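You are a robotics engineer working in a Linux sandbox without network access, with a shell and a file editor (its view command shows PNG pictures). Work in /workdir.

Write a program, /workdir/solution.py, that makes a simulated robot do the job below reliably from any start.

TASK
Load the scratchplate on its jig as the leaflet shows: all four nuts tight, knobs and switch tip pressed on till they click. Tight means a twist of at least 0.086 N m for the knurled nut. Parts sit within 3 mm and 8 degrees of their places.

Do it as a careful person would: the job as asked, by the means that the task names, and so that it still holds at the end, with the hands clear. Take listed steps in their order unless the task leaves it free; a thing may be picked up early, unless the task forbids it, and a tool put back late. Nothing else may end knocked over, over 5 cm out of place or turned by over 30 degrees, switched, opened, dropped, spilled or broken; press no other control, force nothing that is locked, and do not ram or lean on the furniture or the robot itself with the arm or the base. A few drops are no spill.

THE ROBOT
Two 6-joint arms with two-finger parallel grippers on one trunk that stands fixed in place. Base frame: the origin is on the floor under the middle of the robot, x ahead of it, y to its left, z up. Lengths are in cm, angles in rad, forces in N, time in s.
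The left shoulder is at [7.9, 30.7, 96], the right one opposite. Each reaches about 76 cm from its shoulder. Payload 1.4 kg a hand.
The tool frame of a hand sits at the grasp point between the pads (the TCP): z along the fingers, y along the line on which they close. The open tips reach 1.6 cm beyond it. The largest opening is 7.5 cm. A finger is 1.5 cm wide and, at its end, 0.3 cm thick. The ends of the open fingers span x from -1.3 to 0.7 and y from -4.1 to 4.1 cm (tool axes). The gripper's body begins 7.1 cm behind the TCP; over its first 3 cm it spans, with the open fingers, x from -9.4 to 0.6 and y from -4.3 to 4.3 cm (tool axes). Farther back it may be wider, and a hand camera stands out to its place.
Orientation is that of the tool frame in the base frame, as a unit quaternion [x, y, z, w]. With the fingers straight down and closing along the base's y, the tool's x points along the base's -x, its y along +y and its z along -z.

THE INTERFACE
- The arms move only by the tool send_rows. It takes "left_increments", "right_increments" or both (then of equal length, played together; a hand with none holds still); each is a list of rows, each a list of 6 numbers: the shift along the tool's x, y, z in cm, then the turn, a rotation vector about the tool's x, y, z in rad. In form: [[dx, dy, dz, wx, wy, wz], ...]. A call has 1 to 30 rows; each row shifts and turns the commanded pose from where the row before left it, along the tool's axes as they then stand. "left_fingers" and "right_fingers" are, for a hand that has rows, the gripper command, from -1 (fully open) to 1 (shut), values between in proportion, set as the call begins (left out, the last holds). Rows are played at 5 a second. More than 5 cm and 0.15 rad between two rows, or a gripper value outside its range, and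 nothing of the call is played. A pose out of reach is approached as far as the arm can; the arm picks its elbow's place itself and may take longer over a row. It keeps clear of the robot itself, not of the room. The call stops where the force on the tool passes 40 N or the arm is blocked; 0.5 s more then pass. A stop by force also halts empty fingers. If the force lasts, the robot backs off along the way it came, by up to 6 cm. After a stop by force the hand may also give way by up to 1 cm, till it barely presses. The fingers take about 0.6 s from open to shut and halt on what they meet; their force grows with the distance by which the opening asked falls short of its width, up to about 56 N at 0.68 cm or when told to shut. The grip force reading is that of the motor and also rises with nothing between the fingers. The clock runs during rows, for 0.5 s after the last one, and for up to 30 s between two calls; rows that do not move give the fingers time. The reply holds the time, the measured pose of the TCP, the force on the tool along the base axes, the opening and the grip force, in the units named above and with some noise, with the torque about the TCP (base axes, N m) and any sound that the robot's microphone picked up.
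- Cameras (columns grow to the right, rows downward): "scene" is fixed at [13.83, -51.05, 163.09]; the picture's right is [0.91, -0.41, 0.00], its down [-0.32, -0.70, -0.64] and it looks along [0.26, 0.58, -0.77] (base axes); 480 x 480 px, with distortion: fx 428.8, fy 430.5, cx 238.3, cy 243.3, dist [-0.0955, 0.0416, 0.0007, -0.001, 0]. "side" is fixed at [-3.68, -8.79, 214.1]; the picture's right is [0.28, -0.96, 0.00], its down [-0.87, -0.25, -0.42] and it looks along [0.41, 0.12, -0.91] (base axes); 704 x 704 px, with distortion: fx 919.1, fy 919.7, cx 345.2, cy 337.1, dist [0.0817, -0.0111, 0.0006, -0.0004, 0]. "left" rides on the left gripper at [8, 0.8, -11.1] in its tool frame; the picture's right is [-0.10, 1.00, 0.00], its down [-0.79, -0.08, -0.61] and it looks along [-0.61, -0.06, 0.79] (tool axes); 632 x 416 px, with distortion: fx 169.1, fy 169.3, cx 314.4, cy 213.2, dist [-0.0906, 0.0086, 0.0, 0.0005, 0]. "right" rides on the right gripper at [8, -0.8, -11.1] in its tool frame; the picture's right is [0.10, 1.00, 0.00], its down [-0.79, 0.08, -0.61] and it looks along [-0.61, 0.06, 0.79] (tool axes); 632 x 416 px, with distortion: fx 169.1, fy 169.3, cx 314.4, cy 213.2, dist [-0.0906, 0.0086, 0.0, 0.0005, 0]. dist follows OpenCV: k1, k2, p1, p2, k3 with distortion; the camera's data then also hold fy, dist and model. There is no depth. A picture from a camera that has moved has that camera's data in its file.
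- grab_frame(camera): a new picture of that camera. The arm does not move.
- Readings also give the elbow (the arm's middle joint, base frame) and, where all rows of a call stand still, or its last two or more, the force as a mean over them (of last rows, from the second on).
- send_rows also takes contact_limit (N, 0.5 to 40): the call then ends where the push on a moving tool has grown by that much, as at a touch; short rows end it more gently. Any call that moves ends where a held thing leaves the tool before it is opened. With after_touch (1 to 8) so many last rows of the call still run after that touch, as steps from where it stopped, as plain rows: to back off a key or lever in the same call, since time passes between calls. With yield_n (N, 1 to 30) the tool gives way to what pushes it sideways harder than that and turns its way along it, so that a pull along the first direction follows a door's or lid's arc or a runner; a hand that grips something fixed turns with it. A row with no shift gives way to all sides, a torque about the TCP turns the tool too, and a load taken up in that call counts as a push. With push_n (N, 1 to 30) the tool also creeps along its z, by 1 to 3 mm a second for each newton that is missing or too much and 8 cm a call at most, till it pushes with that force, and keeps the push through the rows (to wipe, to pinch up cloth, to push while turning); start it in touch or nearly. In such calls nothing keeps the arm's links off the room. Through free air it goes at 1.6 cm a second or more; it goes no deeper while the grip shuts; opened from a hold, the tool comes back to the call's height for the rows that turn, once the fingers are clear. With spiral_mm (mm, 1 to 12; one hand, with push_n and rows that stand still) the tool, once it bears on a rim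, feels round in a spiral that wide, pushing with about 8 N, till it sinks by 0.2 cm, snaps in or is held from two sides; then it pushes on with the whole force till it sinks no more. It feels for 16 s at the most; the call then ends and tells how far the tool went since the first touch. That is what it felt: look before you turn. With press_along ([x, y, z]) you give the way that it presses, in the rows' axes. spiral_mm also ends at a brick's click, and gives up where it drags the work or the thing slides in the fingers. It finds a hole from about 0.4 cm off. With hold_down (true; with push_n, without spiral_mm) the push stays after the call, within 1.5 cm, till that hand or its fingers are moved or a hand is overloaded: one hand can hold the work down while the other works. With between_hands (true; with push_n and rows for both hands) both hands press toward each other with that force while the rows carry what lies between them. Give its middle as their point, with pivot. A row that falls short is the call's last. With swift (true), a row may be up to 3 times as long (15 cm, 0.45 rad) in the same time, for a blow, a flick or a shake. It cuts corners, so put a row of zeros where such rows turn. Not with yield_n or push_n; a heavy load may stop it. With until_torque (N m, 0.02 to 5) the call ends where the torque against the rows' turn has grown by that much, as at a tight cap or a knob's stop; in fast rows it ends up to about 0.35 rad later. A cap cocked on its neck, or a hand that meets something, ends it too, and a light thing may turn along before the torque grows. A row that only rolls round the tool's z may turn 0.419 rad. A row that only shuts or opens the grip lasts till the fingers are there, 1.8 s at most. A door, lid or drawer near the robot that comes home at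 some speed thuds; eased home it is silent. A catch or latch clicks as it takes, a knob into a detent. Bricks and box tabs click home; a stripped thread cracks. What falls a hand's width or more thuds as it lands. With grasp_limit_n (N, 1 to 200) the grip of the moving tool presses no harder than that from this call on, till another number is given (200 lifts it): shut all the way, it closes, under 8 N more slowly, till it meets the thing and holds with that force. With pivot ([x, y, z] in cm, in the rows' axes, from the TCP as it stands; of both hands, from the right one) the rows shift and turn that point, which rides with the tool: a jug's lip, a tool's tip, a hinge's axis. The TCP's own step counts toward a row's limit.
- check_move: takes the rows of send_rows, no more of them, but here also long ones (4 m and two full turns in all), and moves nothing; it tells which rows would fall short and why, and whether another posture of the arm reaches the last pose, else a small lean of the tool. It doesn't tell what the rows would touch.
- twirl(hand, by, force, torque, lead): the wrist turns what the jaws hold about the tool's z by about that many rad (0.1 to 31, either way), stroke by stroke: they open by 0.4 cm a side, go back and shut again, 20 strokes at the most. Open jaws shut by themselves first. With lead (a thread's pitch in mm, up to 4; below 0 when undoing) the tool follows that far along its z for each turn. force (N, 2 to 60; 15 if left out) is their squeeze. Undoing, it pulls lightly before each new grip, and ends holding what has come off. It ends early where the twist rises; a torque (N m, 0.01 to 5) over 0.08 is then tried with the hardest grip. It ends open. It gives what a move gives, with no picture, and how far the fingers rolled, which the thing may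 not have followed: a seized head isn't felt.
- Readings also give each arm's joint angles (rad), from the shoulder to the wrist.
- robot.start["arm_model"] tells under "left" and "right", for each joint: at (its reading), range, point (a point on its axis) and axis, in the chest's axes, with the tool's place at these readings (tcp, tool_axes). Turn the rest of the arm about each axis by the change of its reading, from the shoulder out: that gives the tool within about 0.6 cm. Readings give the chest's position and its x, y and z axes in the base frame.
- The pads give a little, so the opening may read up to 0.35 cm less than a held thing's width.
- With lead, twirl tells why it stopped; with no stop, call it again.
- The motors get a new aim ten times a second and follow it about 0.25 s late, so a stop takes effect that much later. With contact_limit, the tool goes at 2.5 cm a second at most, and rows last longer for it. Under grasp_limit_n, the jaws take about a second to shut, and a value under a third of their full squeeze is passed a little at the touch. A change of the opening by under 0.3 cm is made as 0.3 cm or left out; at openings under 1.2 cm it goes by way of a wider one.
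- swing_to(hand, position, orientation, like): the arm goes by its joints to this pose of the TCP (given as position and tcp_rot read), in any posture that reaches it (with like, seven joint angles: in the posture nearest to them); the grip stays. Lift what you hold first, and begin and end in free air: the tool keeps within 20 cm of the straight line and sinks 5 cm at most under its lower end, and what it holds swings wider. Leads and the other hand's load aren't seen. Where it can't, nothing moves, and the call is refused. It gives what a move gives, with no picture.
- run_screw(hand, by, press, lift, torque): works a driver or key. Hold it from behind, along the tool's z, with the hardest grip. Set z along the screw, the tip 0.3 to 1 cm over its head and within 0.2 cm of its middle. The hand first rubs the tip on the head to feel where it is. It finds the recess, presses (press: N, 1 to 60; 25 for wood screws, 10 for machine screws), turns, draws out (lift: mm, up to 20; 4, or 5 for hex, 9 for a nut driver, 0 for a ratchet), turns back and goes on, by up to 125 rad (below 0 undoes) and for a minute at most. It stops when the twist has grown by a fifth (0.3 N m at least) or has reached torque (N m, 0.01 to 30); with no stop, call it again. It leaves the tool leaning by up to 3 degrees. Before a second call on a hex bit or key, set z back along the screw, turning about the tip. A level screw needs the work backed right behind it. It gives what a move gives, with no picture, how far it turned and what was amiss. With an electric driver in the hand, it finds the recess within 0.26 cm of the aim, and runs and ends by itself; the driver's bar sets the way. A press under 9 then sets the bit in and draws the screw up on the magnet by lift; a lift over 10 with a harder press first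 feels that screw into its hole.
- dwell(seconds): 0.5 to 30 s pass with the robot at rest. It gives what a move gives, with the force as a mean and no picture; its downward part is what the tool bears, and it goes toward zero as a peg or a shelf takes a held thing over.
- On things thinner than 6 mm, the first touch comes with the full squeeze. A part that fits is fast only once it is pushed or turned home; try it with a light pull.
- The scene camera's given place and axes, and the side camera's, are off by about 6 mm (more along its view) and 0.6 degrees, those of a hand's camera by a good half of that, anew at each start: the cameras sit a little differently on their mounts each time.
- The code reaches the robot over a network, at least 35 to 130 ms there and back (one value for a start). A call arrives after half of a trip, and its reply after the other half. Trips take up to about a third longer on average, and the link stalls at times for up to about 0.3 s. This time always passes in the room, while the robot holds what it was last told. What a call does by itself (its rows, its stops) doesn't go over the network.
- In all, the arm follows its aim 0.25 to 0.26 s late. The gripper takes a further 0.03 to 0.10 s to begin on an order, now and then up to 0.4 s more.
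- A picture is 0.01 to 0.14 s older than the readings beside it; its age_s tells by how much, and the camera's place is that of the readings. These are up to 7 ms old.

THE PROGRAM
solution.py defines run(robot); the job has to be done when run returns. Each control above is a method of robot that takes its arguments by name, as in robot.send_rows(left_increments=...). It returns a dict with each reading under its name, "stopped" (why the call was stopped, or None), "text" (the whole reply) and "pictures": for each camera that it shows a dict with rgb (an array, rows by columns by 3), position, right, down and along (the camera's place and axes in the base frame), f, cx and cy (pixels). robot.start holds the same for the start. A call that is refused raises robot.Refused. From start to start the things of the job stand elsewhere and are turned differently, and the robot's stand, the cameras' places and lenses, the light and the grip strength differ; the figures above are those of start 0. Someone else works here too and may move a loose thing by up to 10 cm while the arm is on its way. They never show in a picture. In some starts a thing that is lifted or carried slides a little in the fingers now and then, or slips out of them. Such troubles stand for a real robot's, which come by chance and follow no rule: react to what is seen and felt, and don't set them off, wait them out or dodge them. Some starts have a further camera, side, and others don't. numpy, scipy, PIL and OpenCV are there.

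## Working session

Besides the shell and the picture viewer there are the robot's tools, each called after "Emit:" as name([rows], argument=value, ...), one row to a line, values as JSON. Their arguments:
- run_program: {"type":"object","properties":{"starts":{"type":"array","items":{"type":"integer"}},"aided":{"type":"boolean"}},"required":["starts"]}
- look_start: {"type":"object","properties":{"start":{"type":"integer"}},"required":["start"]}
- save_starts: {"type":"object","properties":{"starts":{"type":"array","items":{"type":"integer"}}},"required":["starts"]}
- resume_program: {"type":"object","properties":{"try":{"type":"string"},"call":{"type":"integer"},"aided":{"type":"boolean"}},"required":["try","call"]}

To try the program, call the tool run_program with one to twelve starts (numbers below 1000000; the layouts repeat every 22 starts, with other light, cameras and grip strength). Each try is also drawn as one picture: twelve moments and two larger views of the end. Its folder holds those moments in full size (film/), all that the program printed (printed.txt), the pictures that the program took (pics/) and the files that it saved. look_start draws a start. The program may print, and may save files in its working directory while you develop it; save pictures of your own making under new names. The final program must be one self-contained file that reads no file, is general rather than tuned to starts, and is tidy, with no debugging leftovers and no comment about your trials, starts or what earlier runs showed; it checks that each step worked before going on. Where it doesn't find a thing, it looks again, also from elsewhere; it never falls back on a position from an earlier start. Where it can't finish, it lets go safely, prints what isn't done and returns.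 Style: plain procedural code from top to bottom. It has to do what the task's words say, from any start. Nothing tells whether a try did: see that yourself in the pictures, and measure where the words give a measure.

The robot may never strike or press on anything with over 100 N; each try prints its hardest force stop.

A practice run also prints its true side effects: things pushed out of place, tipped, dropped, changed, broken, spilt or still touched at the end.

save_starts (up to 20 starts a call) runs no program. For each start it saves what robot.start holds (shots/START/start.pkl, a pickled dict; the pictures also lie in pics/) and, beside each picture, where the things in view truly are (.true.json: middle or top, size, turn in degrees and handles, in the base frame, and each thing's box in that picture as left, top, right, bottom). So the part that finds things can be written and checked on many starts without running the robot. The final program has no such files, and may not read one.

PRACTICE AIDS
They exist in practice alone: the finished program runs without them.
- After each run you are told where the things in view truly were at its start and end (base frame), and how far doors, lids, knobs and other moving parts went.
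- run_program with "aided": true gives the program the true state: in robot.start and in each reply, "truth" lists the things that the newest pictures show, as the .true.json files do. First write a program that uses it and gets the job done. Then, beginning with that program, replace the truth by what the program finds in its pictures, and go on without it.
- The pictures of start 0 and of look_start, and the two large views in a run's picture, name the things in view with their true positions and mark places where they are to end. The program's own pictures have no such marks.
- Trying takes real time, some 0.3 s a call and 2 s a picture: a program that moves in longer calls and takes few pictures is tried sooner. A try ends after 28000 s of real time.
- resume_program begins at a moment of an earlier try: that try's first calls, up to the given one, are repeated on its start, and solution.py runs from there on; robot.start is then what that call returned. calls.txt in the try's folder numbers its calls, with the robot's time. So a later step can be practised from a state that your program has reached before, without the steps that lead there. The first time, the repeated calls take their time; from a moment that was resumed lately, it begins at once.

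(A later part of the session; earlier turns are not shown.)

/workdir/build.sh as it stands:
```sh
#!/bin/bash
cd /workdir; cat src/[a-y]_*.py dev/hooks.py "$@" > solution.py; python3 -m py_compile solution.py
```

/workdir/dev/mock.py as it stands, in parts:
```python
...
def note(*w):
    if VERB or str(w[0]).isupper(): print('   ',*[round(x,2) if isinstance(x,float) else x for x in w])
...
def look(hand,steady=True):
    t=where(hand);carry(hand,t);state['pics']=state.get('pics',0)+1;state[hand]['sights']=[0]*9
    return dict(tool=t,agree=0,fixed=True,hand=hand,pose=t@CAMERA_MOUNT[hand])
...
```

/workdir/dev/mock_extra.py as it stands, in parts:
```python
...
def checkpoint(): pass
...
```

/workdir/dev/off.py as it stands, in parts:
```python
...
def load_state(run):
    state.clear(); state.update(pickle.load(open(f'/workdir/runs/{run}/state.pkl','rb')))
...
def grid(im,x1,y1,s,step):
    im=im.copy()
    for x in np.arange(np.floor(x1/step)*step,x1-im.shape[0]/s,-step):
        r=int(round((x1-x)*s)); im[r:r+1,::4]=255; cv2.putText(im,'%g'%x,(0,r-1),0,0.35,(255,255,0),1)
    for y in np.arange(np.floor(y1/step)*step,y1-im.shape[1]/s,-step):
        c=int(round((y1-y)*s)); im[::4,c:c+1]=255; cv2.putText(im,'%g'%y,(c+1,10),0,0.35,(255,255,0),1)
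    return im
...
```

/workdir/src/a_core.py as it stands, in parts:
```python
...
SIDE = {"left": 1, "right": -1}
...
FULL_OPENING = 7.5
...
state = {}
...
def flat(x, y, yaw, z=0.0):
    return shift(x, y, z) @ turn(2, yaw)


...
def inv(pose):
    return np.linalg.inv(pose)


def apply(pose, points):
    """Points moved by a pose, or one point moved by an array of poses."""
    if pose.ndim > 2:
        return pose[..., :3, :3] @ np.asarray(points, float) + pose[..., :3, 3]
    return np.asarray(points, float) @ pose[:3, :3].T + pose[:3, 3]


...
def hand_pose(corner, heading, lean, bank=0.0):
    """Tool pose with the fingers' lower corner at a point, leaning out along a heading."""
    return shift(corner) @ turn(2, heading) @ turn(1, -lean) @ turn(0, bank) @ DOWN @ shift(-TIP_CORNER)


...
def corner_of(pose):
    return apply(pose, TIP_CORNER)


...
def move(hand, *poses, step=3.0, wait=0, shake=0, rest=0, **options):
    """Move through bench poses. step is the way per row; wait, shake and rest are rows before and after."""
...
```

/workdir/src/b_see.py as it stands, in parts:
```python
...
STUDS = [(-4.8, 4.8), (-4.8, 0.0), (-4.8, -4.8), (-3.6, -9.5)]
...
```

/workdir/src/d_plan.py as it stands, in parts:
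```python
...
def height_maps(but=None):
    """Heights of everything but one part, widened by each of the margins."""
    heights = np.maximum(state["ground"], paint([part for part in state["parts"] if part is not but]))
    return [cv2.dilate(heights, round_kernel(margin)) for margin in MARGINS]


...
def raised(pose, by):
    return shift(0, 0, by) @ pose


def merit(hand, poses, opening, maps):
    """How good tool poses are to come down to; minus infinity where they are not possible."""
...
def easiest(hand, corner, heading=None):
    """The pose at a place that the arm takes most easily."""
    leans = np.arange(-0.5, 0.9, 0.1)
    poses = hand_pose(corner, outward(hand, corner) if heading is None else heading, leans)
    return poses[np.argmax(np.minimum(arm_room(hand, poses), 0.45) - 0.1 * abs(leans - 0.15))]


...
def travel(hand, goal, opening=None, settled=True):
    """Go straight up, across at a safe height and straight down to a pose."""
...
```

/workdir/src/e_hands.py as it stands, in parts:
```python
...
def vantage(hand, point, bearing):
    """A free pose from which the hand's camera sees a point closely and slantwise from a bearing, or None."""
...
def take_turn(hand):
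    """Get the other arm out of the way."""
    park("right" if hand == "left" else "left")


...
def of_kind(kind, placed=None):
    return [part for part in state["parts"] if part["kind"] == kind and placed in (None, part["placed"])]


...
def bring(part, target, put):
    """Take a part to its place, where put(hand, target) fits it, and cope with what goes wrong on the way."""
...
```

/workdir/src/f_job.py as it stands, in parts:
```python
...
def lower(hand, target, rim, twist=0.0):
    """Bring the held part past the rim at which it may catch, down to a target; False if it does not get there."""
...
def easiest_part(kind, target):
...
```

```bash
cd /workdir && cat src/e_hands.py src/f_job.py src/g_fasten.py
```

```text
# ------------------------------------------------------------------ survey

BENCH_REGION = (-27.5, 16, -52, 20)
LOOKOUTS = {"left": [(-8, 6), (-19, 9), (-19, -6), (-19, -22), (-19, -38), (-6, -32), (-4, -14)],
            "right": [(-14, -20), (-6, -22), (-6, -38), (-20, -40), (-20, -26)]}


def lookout(hand, spot, height=13.0):
    """A pose within reach that has the hand's camera as nearly as may be over a spot."""
    heading = outward(hand, spot)
    back, lean = (grid.ravel() for grid in np.meshgrid(np.arange(0, 40, 2.0), (-0.3, -0.15, 0, 0.15, 0.3), indexing="ij"))
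    poses = hand_pose((0, 0, height), heading, lean)
    way = np.array(spot) - np.outer(back, [np.cos(heading), np.sin(heading)]) - apply(poses, (8, 0, -11))[:, :2]
    poses = shift(*way.T) @ poses
    return poses[np.argmax(arm_room(hand, poses) > 0.1)]


def vantage(hand, point, bearing):
    """A free pose from which the hand's camera sees a point closely and slantwise from a bearing, or None."""
    heading, lean, slant, distance = (grid.ravel() for grid in np.meshgrid(
        np.arange(24) * np.pi / 12, np.arange(-0.3, 1.0, 0.15), (0.6, 0.8), (11.0, 14.0, 18.0), indexing="ij"))
    way = np.stack([np.cos(bearing) * np.cos(slant), np.sin(bearing) * np.cos(slant), np.sin(slant)], -1)
    cameras = hand_pose((0, 0, 0), heading, lean) @ state[hand]["mount"]
    cameras[:, :3, 3] = point + way * distance[:, None]
    poses, (right, down, along) = cameras @ inv(state[hand]["mount"]), apply(inv(cameras), point).T
    framed = (abs(right) < 1.1 * along) & (down < 0.8 * along) & (down > 0.1 * along) & (corner_of(poses)[:, 2] > point[2] + 1.5)
    scores = merit(hand, raised(poses, -0.7), FULL_OPENING, height_maps()) - 0.25 * distance - 2 * slant - abs(right / along)
    scores[~framed] = -np.inf
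    return poses[np.argmax(scores)] if np.isfinite(scores.max()) else None


def take_turn(hand):
    """Get the other arm out of the way."""
    park("right" if hand == "left" else "left")


def look_round(hand, spots, height=13.0):
    """Views from over some spots."""
    take_turn(hand)
    views = []
    for spot in spots:
        travel(hand, lookout(hand, spot, height), FULL_OPENING, settled=False)
        views.append(look(hand))
    return views


def practise(hand):
    """Views of the jig in varied postures, which teach the arm its errors."""
    views = []
    for corner, heading, opening in (((-2, -4, 8), -0.5, 5.0), ((2, 4, 8), 0.4, 3.5), ((-12, -8, 9), 0.7, 7.5),
                                     ((-14, 2, 9), -0.9, 6.0), ((-16, -14, 9), 1.3, 7.5)):
        pose = easiest(hand, corner, heading)
        if arm_room(hand, pose[None])[0] > 0.1:
            travel(hand, pose, opening, settled=False)
            views.append(look(hand))
    return views


def of_kind(kind, placed=None):
    return [part for part in state["parts"] if part["kind"] == kind and placed in (None, part["placed"])]


def add_missing(views, least, region=BENCH_REGION):
    """Add the parts that the views show and that are not known yet; True if none is missing then."""
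    for kind, count in COUNTS.items():
        missing = count - len(of_kind(kind))
        if missing:
            state["parts"] += [part for score, part in identify(views, kind, state["parts"], region)[:missing] if score > least]
    return len(state["parts"]) == sum(COUNTS.values())


def survey():
    """Find the jig, calibrate the left arm on it, and find the parts and the room round them."""
    park("right")
    find_jig()
    look("left")
    views = look_round("left", LOOKOUTS["left"]) + practise("left")
    if not add_missing(views, 1.25):
        views += look_round("left", [(2, 10), (4, -16), (-14, 14)], 10.0) + look_round("right", LOOKOUTS["right"])
        add_missing(views, 0.9)
    map_room(views)


def seek(part):
    """Look for a part that is not where it was thought to be: near there first, then all over the bench."""
    state["parts"] = [one for one in state["parts"] if one is not part]
    x, y = part["pose"][:2, 3]
    views = []
    for hand, spots, least in (("left", [(x - 6, min(y, 9)), (x - 12, y - 8)], 1.4), ("left", LOOKOUTS["left"], 1.2),
                               ("right", LOOKOUTS["right"], 1.0)):
        views += look_round(hand, spots)
        for score, found in identify(views, part["kind"], state["parts"], BENCH_REGION)[:1]:
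            if score > least:
                part.update(found)
                state["parts"].append(part)
                return
    raise Trouble("the %s was not found" % part["kind"])


# ---------------------------------------------------------- pick and place

SQUEEZE = {"cap": 20, "pickup": 30, "plate": 30, "nut": 30}


def height_of(part):
    return max(apply(part["pose"], corners(solid))[:, 2].max() for solid in bodies(part["kind"]))


def surroundings(part):
    """The solids that may hide a part."""
    near = [one for one in state["parts"] if norm(one["pose"][:2, 3] - part["pose"][:2, 3]) < 16]
    return solids(near, part) + [JIG_BODY["planes"]]


def level_frame(tool, point):
    """Level axes at a point, with y along the line on which the fingers close."""
    return flat(point[0], point[1], np.arctan2(tool[1, 1], tool[0, 1]) - np.pi / 2, point[2])


def refit_held(hand, view, spread, pose=None):
    """Refine where the held part sits in the hand; returns how well its edges fit."""
    part = state[hand]["held"]
    pose = part["pose"] if pose is None else pose
    frame = level_frame(view["tool"], apply(view["tool"], (0, 0, 1)))
    part["pose"], fit = fit_pose([view], SHAPES[part["kind"]], pose, np.array(spread), surroundings(part), frame)
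    part["grip"] = inv(view["tool"]) @ part["pose"]
    return fit


def pick(part, plan):
    """Take a part as planned. False if it stood elsewhere or was missed; its pose is then found anew."""
    hand, kind = plan["hand"], part["kind"]
    take_turn(hand)
    if not state[hand]["sights"]:
        look_round(hand, LOOKOUTS[hand][:2])
        practise(hand)
    tool = part["pose"] @ plan["approach"]
    above = height_of(part) + 0.9 - corner_of(tool)[2]
    travel(hand, raised(tool, above), plan["opening"])
    view = look(hand)
    if kind == "tip":
        found = spot_tip(view, part["pose"])
        found, edges, colours = (part["pose"], 0.0, 0.0) if found is None else (found, 0.5, 0.5)
    else:
        found, edges, colours = pin_down([view], kind, part["pose"], 0.7, surroundings(part))
    note("pick", kind, hand, hand_angles(tool), "fit", edges, colours, to_six(inv(part["pose"]) @ found), view["agree"])
    if edges + colours < 0.6:
        seek(part)
        return False
    moved, part["pose"] = norm(found[:3, 3] - part["pose"][:3, 3]), found
    if moved > 0.5:
        return False
    tool = found @ plan["approach"]
    move(hand, raised(tool, above - 0.3), tool, step=0.7, shake=6)
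    blocked = lag(hand)[2] < -0.3
    width = 0.0 if blocked else fingers(hand, 0, SQUEEZE.get(kind, 45))
    note("  lag", lag(hand), "width", width, plan["width"], reading(hand, "finger_force"))
    if not -0.45 < width - plan["width"] < 0.2:
        fingers(hand, plan["opening"])
        move(hand, raised(tool, above))
        return False
    state[hand]["held"] = part
    part.update(grip=inv(where(hand)) @ found, planned=inv(plan["grip"]), width=width, placed=False)
    view = look(hand, steady=False)
    guess = view["tool"] @ inv(plan["grip"])
    if np.allclose(plan["grip"][:3, :3], plan["approach"][:3, :3]):
        guess = shift(guess[0, 3], guess[1, 3], found[2, 3]) @ shift(-found[:3, 3]) @ found
    if kind == "tip":
        found = spot_tip(view, guess)
        note("  tip held", None if found is None else to_six(inv(guess) @ found))
        part["grip"] = inv(view["tool"]) @ guess
        return True
    fit = refit_held(hand, view, (0.25, 0.04, 0.03, 0.005, 0.01, 0.04 * (kind not in ROUND)), guess)
    note("  held", fit, to_six(part["grip"] @ plan["grip"]), view["agree"])
    return True


def slid(hand, view):
    """Whether the held part has slid in the fingers. If so, its new place in them is found."""
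    part = state[hand]["held"]
    if reading(hand, "gripper_width") < min(part["width"] - 0.4, 0.3):
        raise Dropped(hand)
    shape, others, frame = SHAPES[part["kind"]], surroundings(part), level_frame(view["tool"], apply(view["tool"], (0, 0, 1)))
    x, z = (grid.ravel() for grid in np.meshgrid(np.linspace(-0.3, 0.3, 9), np.linspace(-0.3, 0.3, 9)))

    def search(forth, up, pitch, size):
        ways = shift(forth + size * x, 0, up + size * z) @ turn(1, pitch)
        return search_pose([view], shape, frame @ ways @ inv(frame) @ part["pose"], others)

    before = search(0, 0, 0, 0.25)[1]
    found, after = max((search(forth, up, pitch, 1) for forth in (-1.2, -0.6, 0, 0.6, 1.2) for up in (-1.2, -0.6, 0, 0.6)
                        for pitch in (-0.3, -0.15, 0, 0.15, 0.3)), key=lambda fit: fit[1])
    note("  slid?", before, after, to_six(inv(frame) @ found @ inv(part["pose"]) @ frame))
    if after < before + 0.12:
        return False
    refit_held(hand, view, (0.2, 0.03, 0.2, 0.005, 0.08, 0.01), found)
    return True


def misfit(part, target):
    """How far a part is from a target sideways, and how far it is turned."""
    off = to_six(inv(target) @ part["pose"])
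    return norm(off[:2]), abs(off[5]) * (part["kind"] not in ROUND)


def align(hand, target, within=0.07):
    """Bring the held part to a pose in free air, by the picture."""
    part = state[hand]["held"]
    for _ in range(3):
        settle(hand, target @ inv(part["grip"]), within=0.06, tries=2)
        view = look(hand)
        note("  align", to_six(inv(target) @ part["pose"]), view["agree"])
        aside, turned = misfit(part, target)
        if aside < within and turned < 0.01:
            break
    return view


def descend(hand, pose, wiggle=0.04):
    """Go slowly down to a pose, circling a little on the way."""
    start = state[hand]["aim"]
    way = to_six(inv(start) @ pose)
    count = 3 + int(6 * norm(way[:3]))
    path = [shift(wiggle * np.cos(k), wiggle * np.sin(k)) @ start @ to_pose(way * k / count) for k in range(1, count)]
    return glide(hand, path + [pose])


def rub(hand, pose, pivot, goal, sizes, twist):
    """Press lightly and circle round a tool pose, following what gives way, till the fingers are down at a height."""
    angles = np.arange(1, 11) * np.pi / 5
    for k, size in enumerate(sizes):
        circle = flat(pivot[0] + size * np.cos(angles), pivot[1] + size * np.sin(angles), twist * np.sin(angles + 2.4 * k))
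        glide(hand, circle @ shift(-pivot[0], -pivot[1]) @ pose, 0.35)
        height = corner_of(where(hand))[2]
        note("    rub", size, height - goal, lag(hand)[:3])
        if height < goal:
            return True
        pose = raised(pose, height - corner_of(pose)[2])
    return False


def let_go(hand, gap=0.3):
    """Take the pressure off, open a little and go up clear of the part."""
    part = state[hand]["held"]
    move(hand, where(hand), shake=4)
    fingers(hand, part["width"] + 0.2 + 2 * gap)
    state[hand]["held"] = None
    here = state[hand]["aim"]
    move(hand, raised(here, height_of(part) + 0.9 - corner_of(here)[2]), step=0.8, rest=1)


def set_down(hand, pose):
    """Stand the held part on the bench."""
    part = state[hand]["held"]
    travel(hand, raised(pose, 0.6) @ inv(part["grip"]))
    view = look(hand)
    if slid(hand, view):
        lowest = min(apply(part["pose"], corners(solid))[:, 2].min() for solid in bodies(part["kind"]))
        descend(hand, raised(state[hand]["aim"], -lowest - 0.15))
    else:
        descend(hand, raised(pose, -0.1) @ inv(part["grip"]))
    carry(hand, where(hand))
    let_go(hand)
    part["pose"] = shift(part["pose"][0, 3] - pose[0, 3], part["pose"][1, 3] - pose[1, 3]) @ pose


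def put_aside(hand):
    """Stand the held part on a bare place, to take it anew."""
    part = state[hand]["held"]
    kind, maps = part["kind"], height_maps(part)
    upright = yaw_of(part["pose"] @ inv(resting(kind, 0, 0, 0)))
    poses = np.array([resting(kind, *spot, upright + yaw) for spot in free_spots(kind, maps, part["pose"][:2, 3])
                      for yaw in (0, -0.4, 0.4)])
    scores = merit(hand, poses @ inv(part["planned"]), part["width"] + 0.8, maps) - 0.05 * np.arange(len(poses))
    set_down(hand, poses[np.argmax(scores)])


def bring(part, target, put):
    """Take a part to its place, where put(hand, target) fits it, and cope with what goes wrong on the way."""
    for _ in range(12):
        try:
            plan = plan_move(part, target)
            note("plan", part["kind"], plan["hand"], plan["final"], plan["merit"])
            if not pick(part, plan):
                continue
            if not plan["final"]:
                set_down(plan["hand"], plan["target"])
            elif put(plan["hand"], plan["target"]):
                part["placed"] = True
                return
            else:
                put_aside(plan["hand"])
        except Dropped as dropped:
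            hand = dropped.args[0]
            carry(hand, where(hand))
            state[hand]["held"] = None
            seek(part)
    raise Trouble("the %s could not be put in its place" % part["kind"])


# ------------------------------------------------------------- loose fits

# For each kind: the height of its underside when seated and when it first meets what takes it,
# and how far to turn it to and fro when it does not go in.
SEATS = {"pickup": (2.2, 2.6, 0.02), "cap": (2.42, 4.05, 0.025), "switch": (1.03, 2.6, 0.05), "pot": (2.1, 2.6, 0.13),
         "jack": (1.4, 2.6, 0.05)}


def come_over(hand, hover):
    """Carry the held part to a pose just over its place; False if it has slid in the fingers."""
    travel(hand, raised(hover, 1.1) @ inv(state[hand]["held"]["grip"]))
    if slid(hand, look(hand)):
        return False
    align(hand, hover)
    return True


def lower(hand, target, rim, twist=0.0):
    """Bring the held part past the rim at which it may catch, down to a target; False if it does not get there."""
    part = state[hand]["held"]
    drop = rim - target[2, 3]
    on_rim, hover = raised(target, drop), raised(target, drop + 0.2)
    if not come_over(hand, hover):
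        return False
    for sizes in ((0.07, 0.14), (0.08, 0.15, 0.22, 0.15), (0.1, 0.2, 0.3, 0.37, 0.25, 0.15)):
        descend(hand, raised(on_rim, -min(drop + 0.12, 0.5)) @ inv(part["grip"]))
        view = look(hand, steady=False)
        note("  first", to_six(inv(target) @ part["pose"]), view["agree"], tr(part))
        if part["pose"][2, 3] > rim - 0.27:
            tool = on_rim @ inv(part["grip"])
            move(hand, raised(tool, 0.25), tool, step=0.3)
            if rub(hand, tool, target[:2, 3], corner_of(tool)[2] - 0.27, sizes, twist):
                carry(hand, where(hand))
                part["grip"] = inv(where(hand)) @ raised(target, part["pose"][2, 3] - target[2, 3])
            view = look(hand, steady=False)
            note("  rubbed", to_six(inv(target) @ part["pose"]), view["agree"], tr(part))
        if target[2, 3] + 0.12 < part["pose"][2, 3] <= rim - 0.27:
            descend(hand, raised(target, -0.15) @ inv(part["grip"]), 0.06)
            view = look(hand, steady=False)
            note("  down", to_six(inv(target) @ part["pose"]), view["agree"], tr(part))
        if part["pose"][2, 3] < target[2, 3] + min(0.3, 0.45 * drop):
            return True
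        move(hand, raised(hover, 0.2) @ inv(part["grip"]), step=0.4, rest=2)
        if slid(hand, look(hand)):
            return False
        align(hand, hover)
    return False


def insert(hand, target):
    """Lower the held part into its pocket, or a cap over its pickup, and let go."""
    part = state[hand]["held"]
    if not lower(hand, target, *SEATS[part["kind"]][1:]):
        return False
    let_go(hand)
    part["pose"] = target
    return True


def load(kind, places):
    """Put the parts of a kind in their places, the easiest first."""
    for place in places:
        target = flat(*place, 0, SEATS[kind][0])
        bring(easiest_part(kind, target), target, insert)


def easiest_part(kind, target):
    def ease(part):
        try:
            return plan_move(part, target)["merit"]
        except Trouble:
            return -np.inf
    loose = of_kind(kind, False)
    if not loose:
        raise Trouble("a %s was not found" % kind)
    return max(loose, key=ease) if len(loose) > 1 else loose[0]


# -------------------------------------------------------------------- nuts

PLATE_TOP = 3.85
BUSHING_TOP = 4.32
SHAFT_TOPS = (5.96, 5.72, 5.72, None)
NUT_TWIST = 0.12


def stroke_arc(hand, stud, tool, widest=2.0):
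    """The widest clockwise arc round a stud that a tool pose, given about the origin, can follow."""
    headings = outward(hand, stud) - hand_angles(tool)[0] + np.arange(1.5, -1.51, -0.1)
    poses = flat(*stud, headings) @ tool
    joints = inverse(hand, read_pose(hand, poses))[0]
    maps = height_maps(state[hand]["held"])
    free = (arm_room(hand, poses) > 0.08) & (joints[:, 2] > 0.72) & (clearance(raised(poses, 0.1), 2.4, maps) > 0)
    runs = [run for run in np.split(np.arange(len(free)), np.flatnonzero(np.diff(free)) + 1) if free[run[0]]]
    run = max(runs, key=len, default=[])
    spare = max(0, len(run) - int(widest / 0.1) - 1) // 2
    return poses[run[spare:len(run) - spare]]


def nut_arc(hand, stud):
    """The arc for turning a nut, with the hand as upright as its reach allows."""
    arcs = [stroke_arc(hand, stud, pad_pose(lean, PLATE_TOP + 0.07, PLATE_TOP + 0.3)) for lean in np.arange(0.05, 0.8, 0.05)]
    arc = next((arc for arc in arcs if len(arc) > 8), max(arcs, key=len))
    if len(arc) < 4:
        raise Trouble("a nut is out of reach")
    return arc


def stroke(hand, arc, force, twist):
    """Shut on the nut and turn it along an arc, then open and go back. True if the twist rose to the given one."""
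    move(hand, *arc[1:], wait=5, opening=0, grasp_limit_n=force, until_torque=twist)
    reply = state["reply"]
    note("  stroke", force, twist, reading(hand, "gripper_width"), reading(hand, "finger_force"), lag(hand)[:3],
         reading(hand, "wrist_torque"), hand_angles(where(hand))[0] - hand_angles(arc[0])[0], reply["stopped"])
    heading = hand_angles(state[hand]["aim"])[0]
    back = [pose for pose in arc[::-1] if wrap(hand_angles(pose)[0] - heading) > 0.03]
    move(hand, *back or arc[:1], wait=2, opening=2.4, grasp_limit_n=200)
    if lag(hand)[2] > -0.15:
        learn(hand)
    return bool(reply["stopped"])


def spin(hand, pose, forth=0.55, aside=0.5, shake=0.3):
    """Roll a free nut on, with one pad and then the other."""
    steps = [(-forth, -aside), (-forth / 3, -aside), (forth / 3, -aside), (forth, -aside)]
    frame = turn(2, hand_angles(pose)[0])
    path = [shift(apply(frame, (way * x, way * y, 0))) @ pose for way in (1, -1) for x, y in steps]
    glide(hand, path * 3 + [pose], 0.0, shake)


def fasten_nut(hand, target):
    return True
```

```bash
cd /workdir && cat dev/e9.py dev/mock.py dev/mock_extra.py dev/off.py
```

```text
def tn(stud):
    T=[t for t in state.get('truth',[]) if 'nut' in t['name']]
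    B=np.array([64.75,23]);t=min(T,key=lambda t:norm(np.array(t['centre'][:2])-B-stud))
    return (np.array(t['centre'][:2])-B-stud).round(1).tolist(),t['yaw'],t['tilt'],t['foot_top_z']
def put_nut(h,target):
    part=state[h]['held'];stud=target[:2,3];i=int(np.argmin([norm(stud-s) for s in STUDS]))
    arc=stroke_arc(h,stud,shift(0,0,BUSHING_TOP-0.1)@inv(part['grip']));note('first arc',len(arc),hand_angles(inv(part['grip'])))
    if len(arc)>1: target=raised(arc[0],0.1)@part['grip']
    target=flat(*stud,yaw_of(target),BUSHING_TOP)
    if not lower(h,target,SHAFT_TOPS[i] or BUSHING_TOP+0.6): return False
    if len(arc)>1: move(h,*[flat(*stud,yaw_of(p@part['grip']),BUSHING_TOP-0.15)@inv(part['grip']) for p in arc[1:]])
    let_go(h);part['pose']=target;look(h);note('rests',tn(stud))
    arc=nut_arc(h,stud);note('arc',len(arc),hand_angles(arc[0]),inverse(h,read_pose(h,arc))[0][:,2].round(2))
    mid=arc[len(arc)//2]
    travel(h,raised(mid,1.2),2.4);look(h);settle(h,raised(mid,0.3));move(h,*arc[len(arc)//2::-1])
    for k in range(2): stroke(h,arc,10,0.12)
    look(h,steady=False);note('two strokes',tn(stud))
    move(h,*arc[:len(arc)//2+1]);settle(h,mid);fingers(h,1.95)
    for P in SPINS:
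        spin(h,mid,*P);look(h,steady=False);note('spin',P,tn(stud),lag(h)[:3],reading(h,'gripper_width'))
    move(h,*arc[len(arc)//2::-1],opening=2.4)
    n=0
    for k in range(30):
        F,Tq=((15,0.08),(15,0.08),(20,0.1),(25,0.12),(30,0.15),(40,0.2),(50,0.3),(56,0.5))[n]
        s=stroke(h,arc,F,Tq)
        if s or n: n+=1
        if k%3==2 or n: look(h,steady=False);note(tn(stud))
        if n>7: break
    move(h,raised(state[h]['aim'],2.5))
    return True
def put_tip(h,target):
    part=state[h]['held']
    ok=lower(h,target,5.96);note('tip lower',ok)
    if not ok: raise Trouble('x')
    state['heard']=[]
    here=target@inv(part['grip'])
    for d in np.arange(0.3,3.5,0.3):
        glide(h,[here]*2,d,0.4);note('press',d,lag(h)[:3],corner_of(where(h))-corner_of(here),reading(h,'ft_force'),give(h,measured(h))[1])
        if state['heard']: break
    look(h,steady=False);let_go(h);look(h)
    return True
def main(robot):
    global SPINS
    resume(robot,'011_start35/state.pkl',381);h='left'
    for p in state['parts']:
        if p['kind']=='nut': p['pose'][2,3]=1.32
        if p['kind']=='pot': p['pose'][2,3]=2.1
    tip=of_kind('tip')[0];tip['pose']=resting('tip',*apply(tip['pose'],(0,0,.75))[:2],np.arctan2(tip['pose'][1,2],tip['pose'][0,2]))
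    SPINS=[(0.55,0.5,0.3)]*2+[(0.55,0.7,0.3)]*2+[(0.8,0.5,0.3)]*2+[(0.55,0.5,0.0),(0.55,0.5,0.8)]
    T=flat(*STUDS[2],0,BUSHING_TOP);bring(easiest_part('nut',T),T,put_nut);checkpoint()
    ax=np.arctan2(tip['pose'][1,2],tip['pose'][0,2]);ev=0
    for b in (ax,ax+np.pi):
        P=vantage(h,apply(tip['pose'],(0,0,.78)),b)
        if P is None: note('no vantage',b);continue
        travel(h,P,7.5,settled=False);v=look(h);Q=spot_tip(v,tip['pose'])
        note('tipview',b,hand_angles(P),v['agree'],Q is not None and (Q[:3,3],Q[:3,2],end_darkness(v,Q)))
        if Q is not None: d,e=end_darkness(v,Q);ev+=e*(d-0.65)
    if ev>0: tip['pose']=resting('tip',*apply(tip['pose'],(0,0,.78))[:2],ax+np.pi)
    bring(tip,flat(*STUDS[0],0,5.2),put_tip)
# logic test without physics or pictures: python3 dev/mock.py dev/eN.py run [run...]
exec(open('/workdir/dev/off.py').read())
import time,traceback,copy
K={**pickle.load(open('dev/known0.pkl','rb')),**pickle.load(open('dev/known1.pkl','rb'))}
VERB=os.environ.get('V')
def note(*w):
    if VERB or str(w[0]).isupper(): print('   ',*[round(x,2) if isinstance(x,float) else x for x in w])
class Mock:
    class Refused(Exception): pass
    def __init__(s,start):
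        s.start=start;s.r=dict(start);s.P={};s.n=0
        for h in SIDE:
            P=shift(start[h+'_position']);P[:3,:3]=Rotation.from_quat(start[h+'_tcp_rot']).as_matrix();s.P[h]=P
    def send_rows(s,**k):
        s.n+=1;s.r=dict(s.r,stopped=None,text='')
        for h in SIDE:
            for row in k.get(h+'_increments',[]):
                assert norm(row[:3])<=5 and (norm(row[3:])<=0.15 or norm(row[3:5])<1e-6),row
                s.P[h]=s.P[h]@to_pose(row);s.r['time_s']+=0.2
            if h+'_fingers' in k:
                w=(1-k[h+'_fingers'])*3.75;s.r[h+'_gripper_width']=w if w>0.01 else state.get('mock_width',0)
            s.r[h+'_position']=s.P[h][:3,3].copy();s.r[h+'_tcp_rot']=Rotation.from_matrix(s.P[h][:3,:3]).as_quat()
        s.r['time_s']+=0.7;return s.r
    def dwell(s,seconds): return s.r
def look(hand,steady=True):
    t=where(hand);carry(hand,t);state['pics']=state.get('pics',0)+1;state[hand]['sights']=[0]*9
    return dict(tool=t,agree=0,fixed=True,hand=hand,pose=t@CAMERA_MOUNT[hand])
def pin_down(views,kind,pose,*a,**k): return pose,0.8,0.8
def fit_pose(views,shape,pose,*a,**k): return pose,0.9
def search_pose(views,shape,poses,*a,**k): return poses[len(poses)//2],0.9
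def find_jig(): move('left',hand_pose((40,26,19),0,0.35));set_bench(BENCH)
def add_missing(*a,**k): state['parts']=copy.deepcopy(K[RUN]);return True
_mr=map_room
def map_room(v): _mr([v for v in views(RUN) if v['hand']=='left'])
_pick=pick
def pick(part,plan): state['mock_width']=plan['width']-0.1;return _pick(part,plan)
exec(open(sys.argv[1]).read())
if os.path.exists('dev/mock_extra.py'): exec(open('dev/mock_extra.py').read())
for n in sys.argv[2:]:
    RUN='008_start'+n;BENCH=views(RUN)[0]['bench'];st=pickle.load(open('shots/%d/start.pkl'%(int(n)%22),'rb'));r=Mock(st);t=time.time()
    print('==',n,BENCH[:2,3].round())
    try: main(r)
    except Exception: print(traceback.format_exc()[-600:])
    print('   calls',r.n,'pics',state.get('pics'),'robot %.0fs cpu %.0fs'%(r.r['time_s'],time.time()-t))
def tr(p): return None
def tn(s): return None
def checkpoint(): pass
def spot_tip(v,p): return p
def end_darkness(v,p): return 0.0,1
def resume(robot,path,call):
    state.clear();state.update(pickle.load(open('/workdir/runs/'+path,'rb')));state.update(robot=robot,reply=robot.start)
    for h in SIDE: state[h].setdefault('doubt',9.0);state[h]['lead']=np.zeros(6);robot.P[h]=state[h]['command']=read_pose(h,state[h]['aim'])
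    robot.send_rows()
    state['reply']=robot.r
import sys,pickle,glob,os,json
_src=''.join(open(f).read() for f in sorted(glob.glob('/workdir/src/[a-y]_*.py')))
exec(compile(_src,'SRC','exec'))
np.set_printoptions(precision=3,suppress=True,linewidth=200)
def views(run):
    V=pickle.load(open(f'/workdir/runs/{run}/views.pkl','rb'))
    for v in V: v['soft']=cv2.GaussianBlur(v['rgb'].astype(np.float32),(0,0),0.7)
    return V
def load_state(run):
    state.clear(); state.update(pickle.load(open(f'/workdir/runs/{run}/state.pkl','rb')))
def sheet(ims,n,path='/workdir/v/a.png'):
    H=max(i.shape[0] for i in ims);W=max(i.shape[1] for i in ims)
    ims=[np.pad(i,((0,H-i.shape[0]),(0,W-i.shape[1]),(0,0))) for i in ims]
    while len(ims)%n: ims.append(np.zeros_like(ims[0]))
    cv2.imwrite(path,np.clip(np.vstack([np.hstack(ims[i:i+n]) for i in range(0,len(ims),n)]),0,255)[:,:,::-1].astype(np.uint8))
def zoom(v,p,size=6,N=300,gain=1.0,lines=()):
    """virtual pinhole, upright, aimed at bench point p; size cm across"""
    c=v['pose'][:3,3];p=np.array(p,float);z=(p-c)/norm(p-c);x=np.cross(z,[0,0,1.]);x/=norm(x);y=np.cross(z,x)
    g=(np.arange(N)-N/2+.5)*size/N
    P=p+g[None,:,None]*x+g[:,None,None]*y
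    im=np.clip(sample(v['rgb'].astype('f4'),pixels(v,P))*gain,0,255).astype(np.uint8).copy()
    for L,col in lines:
        d=np.asarray(L,float)-c;k=norm(p-c)/(d@z);uv=np.c_[d@x*k,d@y*k]*N/size+N/2-.5
        cv2.polylines(im,[np.round(uv*16).astype(np.int32)],True,col,1,cv2.LINE_AA,4)
    return im
def label(im,t):
    cv2.putText(im,str(t),(3,14),0,0.45,(255,255,0),1,cv2.LINE_AA);return im
def old_views(run):
    V=views(run)
    for v in V: v['pose']=shift(0,0,0.2)@v['pose']
    return V
def top(v,z,x0,x1,y0,y1,s,gain=1.):
    im,ok=from_above(v,z,np.arange(x1,x0,-1/s),np.arange(y1,y0,-1/s)); return np.clip(im*ok[...,None]*gain,0,255).astype('u1')
def grid(im,x1,y1,s,step):
    im=im.copy()
    for x in np.arange(np.floor(x1/step)*step,x1-im.shape[0]/s,-step):
        r=int(round((x1-x)*s)); im[r:r+1,::4]=255; cv2.putText(im,'%g'%x,(0,r-1),0,0.35,(255,255,0),1)
    for y in np.arange(np.floor(y1/step)*step,y1-im.shape[1]/s,-step):
        c=int(round((y1-y)*s)); im[::4,c:c+1]=255; cv2.putText(im,'%g'%y,(c+1,10),0,0.35,(255,255,0),1)
    return im
def zoom_fit(v,shape,pose,size=6,N=300,gain=1.3,others=(),at=None):
    rows=shown_edges(v,shape,pose,others)
    p=apply(pose,[0,0,0 if isinstance(shape,np.ndarray) else max(s['top'] for s in shape)/2]) if at is None else np.array(at,float)
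    im=zoom(v,p,size,N,gain)
    c=v['pose'][:3,3];z=(p-c)/norm(p-c);x=np.cross(z,[0,0,1.]);x/=norm(x);y=np.cross(z,x)
    d=apply(pose,rows[:,0])-c;k=norm(p-c)/(d@z);uv=np.c_[d@x*k,d@y*k]*N/size+N/2-.5
    for q in uv: cv2.circle(im,tuple(np.round(q*16).astype(int)),14,(255,0,255),-1,cv2.LINE_AA,4)
    return im
YAW0={'pickup':90,'cap':90,'switch':90,'pot':90,'jack':90,'nut':0,'knob':0}
NAME={'coil':'pickup','pickup cap':'cap','switch':'switch','potent':'pot','jack':'jack','nut':'nut','knob':'knob','plate':'plate'}
def truths(v,run=None):
    out=[]
    T=v['truth'] if run is None else [t for w in run for t in (w['truth'] or [])]
    for t in {tuple(t['centre']):t for t in T}.values():
        k=[b for a,b in NAME.items() if a in t['name']][0]
        out.append((k,inv(v['bench'])@flat(t['centre'][0],t['centre'][1],rad(t['yaw']+90),t['foot_top_z'][0])))
    return out
def show(v,k=1,extra=()):
    im=cv2.resize(v['rgb'],None,fx=k,fy=k,interpolation=cv2.INTER_CUBIC).copy()
    cs,_=cv2.findContours(cv2.resize(v['hidden'],None,fx=k,fy=k),cv2.RETR_LIST,cv2.CHAIN_APPROX_NONE);cv2.drawContours(im,cs,-1,(0,255,255),1)
    for pts,col in [(JIG_EDGES[:,0],(255,0,255))]+list(extra):
        for q in pixels(v,pts)[apply(inv(v['pose']),pts)[:,2]>1]: cv2.circle(im,tuple(np.round(((q+.5)*k-.5)*16).astype(int)),10,col,-1,cv2.LINE_AA,4)
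    return im
def plot(series,W=420,H=300,title=''):
    """series: list of (x,y)"""
    im=np.full((H,W,3),30,np.uint8);X=np.concatenate([np.ravel(s[0]) for s in series]);Y=np.concatenate([np.ravel(s[1]) for s in series])
    x0,x1,y0,y1=X.min(),X.max()+1e-9,Y.min(),Y.max()+1e-9
    f=lambda x,y:np.c_[10+(np.asarray(x)-x0)/(x1-x0)*(W-20),H-10-(np.asarray(y)-y0)/(y1-y0)*(H-40)]
    for L in (([x0,x1],[0,0]),([0,0],[y0,y1])): cv2.polylines(im,[f(*L).astype(np.int32)],False,(90,90,90))
    for s,c in zip(series,[(255,80,80),(80,255,80),(100,150,255),(255,255,0),(255,0,255),(0,255,255)]*5):
        P=f(s[0],s[1]);cv2.polylines(im,[(P*16).astype(np.int32)],False,c,1,cv2.LINE_AA,4)
        for p in P: cv2.circle(im,tuple((p*16).astype(int)),24,c,-1,cv2.LINE_AA,4)
    return label(im,'%s x %.3g..%.3g y %.3g..%.3g'%(title,x0,x1,y0,y1))
```

View /workdir/start0/pics/000_side.png

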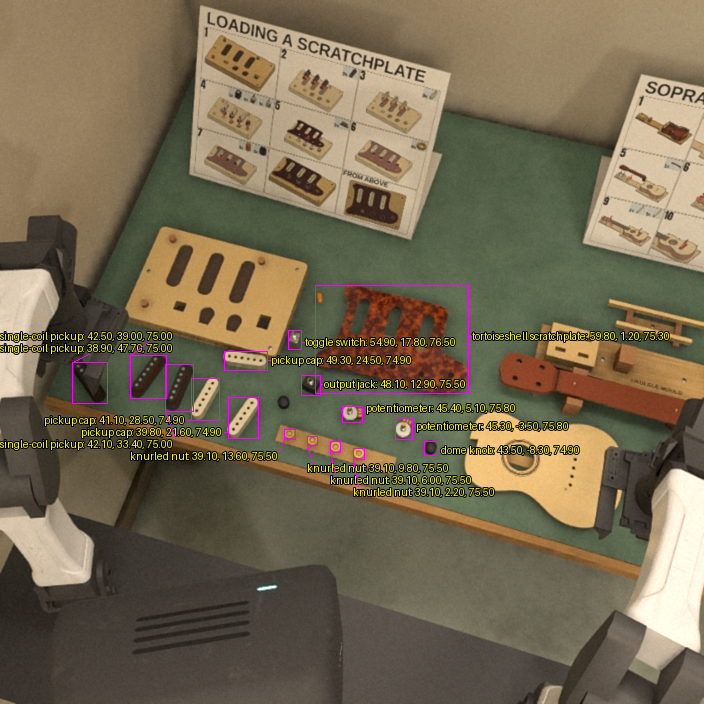

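```bash
cd /workdir && ls start0 start0/pics runs/011_start35 runs/011_start35/film | head -80; tail -30 runs/011_start35/out.txt
```

```text
runs/011_start35:
calls.txt
film
film.png
out.txt
pics
printed.txt
solution.py
state.pkl
views.pkl

runs/011_start35/film:
00_0s.png
01_21s.png
02_64s.png
03_99s.png
04_128s.png
05_164s.png
06_219s.png
07_275s.png
08_346s.png
09_433s.png
10_574s.png
11_692s.png

start0:
pics

start0/pics:
000_left.json
000_left.png
000_right.json
000_right.png
000_scene.json
000_scene.png
000_side.json
000_side.png
[297 547s] plan switch left True -0.2
[299 551s] pick switch left [-1.027  0.4   -0.   ] fit 0.277 0.797 [ 0.007  0.05  -0.     0.    -0.     0.054] (94, 97)
[301 556s]   lag [-0.017  0.052 -0.026 -0.002 -0.002  0.001] width 1.7 1.76 28.6
[302 556s]   held 0.428 [-0.053 -0.021  0.094 -0.007 -0.003 -0.021] (85, 88)
[304 562s]   slid? 0.29 0.351 [ 0.3    0.     0.075 -0.     0.15  -0.   ]
[307 566s]   align [-0.092  0.049  0.097 -0.002  0.001 -0.003] (183, 186)
[309 569s]   align [ 0.039  0.035 -0.02  -0.001  0.    -0.003] (175, 179)
[311 574s]   pressed 0.04 [-0.033 -0.011 -0.182  0.001 -0.001  0.002] [-1.9, -0.3, -0.1] (170, 171) ('T', [-4.9, 4.8], 89.0, 1, [1.1, 6.1])
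[323 586s] CONTROLS
[323 586s] plan plate right False -2.456
[328 599s] pick plate right [ 0.037  0.8   -0.   ] fit 0.615 0.477 [ 0.098 -0.237 -0.    -0.    -0.     0.007] (60, 74)
[330 603s]   lag [ 0.036 -0.034  0.076  0.004 -0.002  0.002] width 3.55 3.68 27.3
[331 603s]   held 0.761 [ 0.017  0.001 -0.355  0.009 -0.007  0.004] (50, 74)
[335 610s]   slid? 0.643 0.643 [ 0.  0.  0. -0. -0. -0.]
[339 618s] plan plate left True -1.453
[344 632s] pick plate left [-0.15  0.9   0.  ] fit 0.613 0.335 [-0.022  0.448  0.    -0.    -0.     0.006] (39, 63)
[346 636s]   lag [-0.054  0.649 -0.237 -0.021  0.004  0.007] width 3.55 3.68 28.6
[347 636s]   held 0.709 [ 0.154 -0.014  0.19  -0.002  0.004  0.015] (41, 63)
[351 646s]   plate 0.655 [-0.107 -0.148  2.088  0.002  0.002 -0.004] (133, 144) ('T', [-0.1, 0.1], -90.0, 0, [6.5, 6.9])
[355 652s]   plate 0.666 [-0.044  0.043  1.678  0.001  0.004 -0.001] (116, 129) ('T', [0.0, 0.3], -90.0, 1, [6.1, 6.5])
[359 659s]   plate 0.692 [ 0.014 -0.025  1.643  0.003 -0.    -0.001] (119, 130) ('T', [0.0, 0.2], -90.0, 0, [6.0, 6.5])
[363 666s]   plate 0.619 [ 0.066  0.014  0.152  0.    -0.003 -0.002] (61, 63) ('T', [0.0, 0.2], -90.0, 0, [4.6, 4.9])
[367 673s]   plate 0.601 [-0.045  0.028  0.25   0.003  0.    -0.001] (59, 70) ('T', [-0.1, 0.3], -90.0, 0, [4.6, 5.1])
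[372 682s]   down [ 0.087 -0.074  0.004 -0.001 -0.002  0.003] [-1.0, 0.0, -0.1] ('T', [0.0, 0.2], -89.0, 0, [4.4, 4.8])
[381 692s]   laid [[ 1.     0.007 -0.003 -0.115]
 [-0.007  1.     0.003 -0.051]
 [ 0.003 -0.003  1.     3.681]
 [ 0.     0.     0.     1.   ]] 0.604 ('T', [-0.1, 0.2], -90.0, 0, [3.6, 3.8])
[381 692s] END
[381 692s] real 1042.455
```

```bash
cd /workdir && cat > dev/t18.py <<'EOF'
exec(open('dev/off.py').read())
load_state('011_start35')
for p in state['parts']: print(p['kind'],p['placed'],p['pose'][:3,3].round(1))
tip=of_kind('tip')[0];print(tip['pose'])
point=apply(tip['pose'],(0,0,.75));ax=np.arctan2(tip['pose'][1,2],tip['pose'][0,2]);print(point,ax,state['bench'][:3,3])
for hand in SIDE:
  for bearing in (ax,ax+np.pi):
    heading, lean, slant, distance = (grid.ravel() for grid in np.meshgrid(
        np.arange(24) * np.pi / 12, np.arange(-0.3, 1.0, 0.15), (0.6, 0.8), (11.0, 14.0, 18.0), indexing="ij"))
    way = np.stack([np.cos(bearing) * np.cos(slant), np.sin(bearing) * np.cos(slant), np.sin(slant)], -1)
    cameras = hand_pose((0, 0, 0), heading, lean) @ state[hand]["mount"]
    cameras[:, :3, 3] = point + way * distance[:, None]
    poses, (right, down, along) = cameras @ inv(state[hand]["mount"]), apply(inv(cameras), point).T
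    fr=(abs(right) < 1.1 * along) & (down < 0.8 * along) & (down > 0.1 * along);hi=corner_of(poses)[:, 2] > point[2] + 1.5
    m=merit(hand, raised(poses, -0.7), FULL_OPENING, height_maps())
    print(hand,fr.sum(),hi.sum(),np.isfinite(m).sum(),(fr&hi).sum(),(hi&np.isfinite(m)).sum(), corner_of(poses)[:, 2].max())
print(apply(inv(state['left']['mount']),[[0,0,1.6],[0,0,0]]))
EOF
python3 dev/t18.py
```

```text
plate True [0.  0.  3.6]
cap True [ 2.5 -3.6  2.4]
cap True [2.5 7.6 2.4]
cap True [2.5 2.  2.4]
pickup True [2.5 7.6 2.2]
pickup True [2.5 2.  2.2]
pickup True [ 2.5 -3.6  2.2]
jack True [-3.6 -9.5  1.4]
pot True [-4.8  0.   2.3]
knob False [-25.  -32.6  -0. ]
knob False [-14.8 -36.4  -0. ]
strip False [-20.6 -27.1   0. ]
nut False [-20.6 -23.2   1.4]
nut False [-20.6 -19.4   1.4]
nut False [-20.6 -27.    1.4]
nut False [-20.7 -30.5   1.4]
switch True [-4.8  4.8  1.1]
tip False [-10.4 -19.2   0.4]
pot True [-4.8 -4.8  2.3]
[[ -0.     -0.874   0.485 -10.441]
 [ -0.      0.485   0.874 -19.238]
 [ -1.     -0.     -0.      0.35 ]
 [  0.      0.      0.      1.   ]]
[-10.077 -18.582   0.35 ] 1.0642336186038939 [64.169 21.611 74.   ]
left 126 528 6 0 5 11.399876925306296
left 126 528 15 0 12 11.399876925306296
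right 129 528 0 0 0 11.449771140517434
right 129 528 249 0 238 11.449771140517434
[[-0.478 -1.06  14.953]
 [-0.468 -0.088 13.682]]
```

```bash
cd /workdir && python3 - <<'EOF'
import re
p='src/e_hands.py';s=open(p).read()
s=s.replace('''    framed = (abs(right) < 1.1 * along) & (down < 0.8 * along) & (down > 0.1 * along) & (corner_of(poses)[:, 2] > point[2] + 1.5)
    scores = merit(hand, raised(poses, -0.7), FULL_OPENING, height_maps()) - 0.25 * distance - 2 * slant - abs(right / along)
''','''    framed = (abs(right) < 1.45 * along) & (down > -0.95 * along) & (down < 0.25 * abs(right) - 0.12 * along)
    scores = merit(hand, raised(poses, -0.7), FULL_OPENING, height_maps()) - 0.25 * distance - 2 * slant
''').replace("np.arange(-0.3, 1.0, 0.15), (0.6, 0.8), (11.0, 14.0, 18.0)","np.arange(-0.3, 1.0, 0.15), (0.6, 0.75, 0.9), (13.0, 15.0, 17.0, 20.0, 23.0)")
open(p,'w').write(s)
p='src/d_plan.py';s=open(p).read()
s=s.replace('''        here = state[hand]["aim"]
        lifted = raised(here, max(0, 12 - corner_of(here)[2]))
        move(hand, lifted, easiest(hand, (corner_of(lifted) + corner_of(goal)) / 2), goal, step=4)
''','''        halfway = (corner_of(state[hand]["aim"]) + corner_of(goal)) / 2
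        if corner_of(state[hand]["aim"])[2] < 14:
            travel(hand, easiest(hand, [*halfway[:2], 15.0]), settled=False)
        move(hand, goal, step=4)
''')
open(p,'w').write(s)
EOF
V=1 python3 dev/mock.py dev/e9.py 35 2>&1 | grep -v stroke | tail -40
```

```text
    spin (0.55, 0.5, 0.0) None [-0. -0. -0.] 1.95
    spin (0.55, 0.5, 0.8) None [-0. -0. -0.] 1.95
    None
    None
    None
    None
    None
    None
    None
    None
    None
    None
    tipview 1.06 [-2.356  0.3    0.   ] 0 (array([-10.455, -19.264,   0.42 ]), array([0.485, 0.874, 0.   ]), (0.0, 1))
    no vantage 4.21
    plan tip right False -2.35
    pick tip right [1.064 0.7   0.   ] fit 0.5 0.5 [ 0.  0.  0. -0.  0. -0.] 0
      lag [-0.  0.  0.  0. -0.  0.] width 0.74 0.84 0.1
      tip held [ 0. -0.  0. -0.  0. -0.]
      slid? 0.9 0.9 [-1.2 -0.  -1.2 -0.  -0.3  0. ]
    plan tip left True -1.2
    pick tip left [ 1.047 -0.4   -0.   ] fit 0.5 0.5 [ 0. -0. -0. -0.  0.  0.] 0
      lag [-0.  0.  0. -0. -0. -0.] width 0.74 0.84 0.2
      tip held [ 0. -0.  0. -0.  0.  0.]
      slid? 0.9 0.9 [-1.2  0.  -1.2 -0.  -0.3  0. ]
      align [-0. -0.  0. -0.  0. -0.] 0
      first [-0.   -0.    0.26 -0.    0.   -0.  ] 0 None
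      down [-0.   -0.   -0.15 -0.    0.   -0.  ] 0 None
    tip lower True
    press 0.3 [ 0.162 -0.007  0.286] [-0.181  0.009 -0.29 ] [-0.1, 0.4, -0.3] 0.24
    press 0.6 [ 0.326 -0.015  0.571] [-0.364  0.018 -0.578] [-0.1, 0.4, -0.3] 0.24
    press 0.9 [ 0.492 -0.022  0.854] [-0.549  0.027 -0.864] [-0.1, 0.4, -0.3] 0.24
    press 1.2 [ 0.661 -0.03   1.136] [-0.736  0.036 -1.148] [-0.1, 0.4, -0.3] 0.23
    press 1.5 [ 0.832 -0.038  1.416] [-0.926  0.045 -1.431] [-0.1, 0.4, -0.3] 0.23
    press 1.8 [ 1.006 -0.046  1.695] [-1.119  0.055 -1.712] [-0.1, 0.4, -0.3] 0.23
    press 2.1 [ 1.181 -0.054  1.972] [-1.313  0.064 -1.991] [-0.1, 0.4, -0.3] 0.23
    press 2.4 [ 1.359 -0.062  2.247] [-1.51   0.074 -2.268] [-0.1, 0.4, -0.3] 0.22
    press 2.7 [ 1.539 -0.07   2.521] [-1.709  0.083 -2.544] [-0.1, 0.4, -0.3] 0.22
    press 3.0 [ 1.721 -0.078  2.793] [-1.91   0.093 -2.817] [-0.1, 0.4, -0.3] 0.22
    press 3.3 [ 1.906 -0.087  3.064] [-2.113  0.103 -3.089] [-0.1, 0.4, -0.3] 0.22
   calls 128 pics 39 robot 472s cpu 8s
```

```bash
cd /workdir && python3 - <<'EOF'
p='dev/e9.py';s=open(p).read()
s=s.replace('''        P=vantage(h,apply(tip['pose'],(0,0,.78)),b)
        if P is None: note('no vantage',b);continue
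        travel(h,P,7.5,settled=False);v=look(h);''','''        for h in SIDE:
            P=vantage(h,apply(tip['pose'],(0,0,.78)),b)
            if P is not None: break
        if P is None: note('no vantage',b);continue
        take_turn(h);travel(h,P,7.5,settled=False);v=look(h);''')
s=s.replace("ok=lower(h,target,5.96);note('tip lower',ok)","ok=lower(h,target,5.96 if part['kind']=='tip' else 5.72);note('lower',ok)")
s=s.replace("np.arange(0.3,3.5,0.3)","np.arange(0.4,4.5,0.4)")
s=s.replace("bring(easiest_part('nut',T),T,put_nut);checkpoint()","bring(easiest_part('nut',T),T,put_nut);checkpoint()\n    T=flat(*STUDS[2],0,4.6);bring(easiest_part('knob',T),T,put_tip);checkpoint()")
open(p,'w').write(s)
EOF
V=1 python3 dev/mock.py dev/e9.py 35 2>&1 | grep -v "stroke\|press\|None$" | tail -40; ./build.sh dev/e9.py
```

```text
== 35 [64. 22.]
    plan nut left True -0.2
    pick nut left [ 0.   0.4 -0. ] fit 0.8 0.8 [-0.  0.  0. -0. -0.  0.] 0
      lag [-0. -0.  0.  0. -0. -0.] width 1.42 1.52 0.2
      held 0.9 [ 0. -0. -0. -0. -0. -0.] 0
    first arc 20 [-0.   0.4 -0. ]
      slid? 0.9 0.9 [-1.2 -0.  -1.2  0.  -0.3  0. ]
      align [-0. -0.  0. -0.  0. -0.] 0
    arc 16 [0.56 0.35 0.  ] [0.76 0.8  0.83 0.86 0.88 0.89 0.9  0.91 0.91 0.9  0.89 0.88 0.86 0.83 0.8  0.76]
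    spin (0.55, 0.5, 0.3) None [-0. -0.  0.] 1.95
    spin (0.55, 0.5, 0.3) None [-0. -0.  0.] 1.95
    spin (0.55, 0.7, 0.3) None [-0. -0. -0.] 1.95
    spin (0.55, 0.7, 0.3) None [-0. -0. -0.] 1.95
    spin (0.8, 0.5, 0.3) None [-0. -0. -0.] 1.95
    spin (0.8, 0.5, 0.3) None [-0. -0. -0.] 1.95
    spin (0.55, 0.5, 0.0) None [-0. -0. -0.] 1.95
    spin (0.55, 0.5, 0.8) None [-0. -0. -0.] 1.95
    plan knob left True -0.2
    pick knob left [-0.262  0.4   -0.   ] fit 0.8 0.8 [ 0. -0.  0. -0.  0. -0.] 0
      lag [-0.  0. -0.  0.  0.  0.] width 1.8 1.9 0.2
      held 0.9 [ 0. -0.  0. -0. -0. -0.] 0
      slid? 0.9 0.9 [-1.2  0.  -1.2  0.  -0.3 -0. ]
      align [-0. -0.  0. -0.  0. -0.] 0
    lower True
    tipview 1.06 [-2.356  0.3    0.   ] 0 (array([-10.455, -19.264,   0.42 ]), array([0.485, 0.874, 0.   ]), (0.0, 1))
    tipview 4.21 [0.262 0.9   0.   ] 0 (array([-10.455, -19.264,   0.42 ]), array([0.485, 0.874, 0.   ]), (0.0, 1))
    plan tip right False -2.35
    pick tip right [1.064 0.7   0.   ] fit 0.5 0.5 [ 0.  0.  0. -0.  0. -0.] 0
      lag [-0. -0. -0.  0. -0.  0.] width 0.74 0.84 0.1
      tip held [ 0.  0.  0. -0.  0. -0.]
      slid? 0.9 0.9 [-1.2  0.  -1.2 -0.  -0.3 -0. ]
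    plan tip left True -1.2
    pick tip left [ 1.047 -0.4   -0.   ] fit 0.5 0.5 [ 0. -0. -0. -0.  0.  0.] 0
      lag [ 0.  0.  0. -0. -0.  0.] width 0.74 0.84 0.2
      tip held [ 0. -0. -0. -0.  0.  0.]
      slid? 0.9 0.9 [-1.2  0.  -1.2 -0.  -0.3  0. ]
      align [-0. -0.  0. -0.  0. -0.] 0
    lower True
   calls 150 pics 48 robot 520s cpu 9s
```

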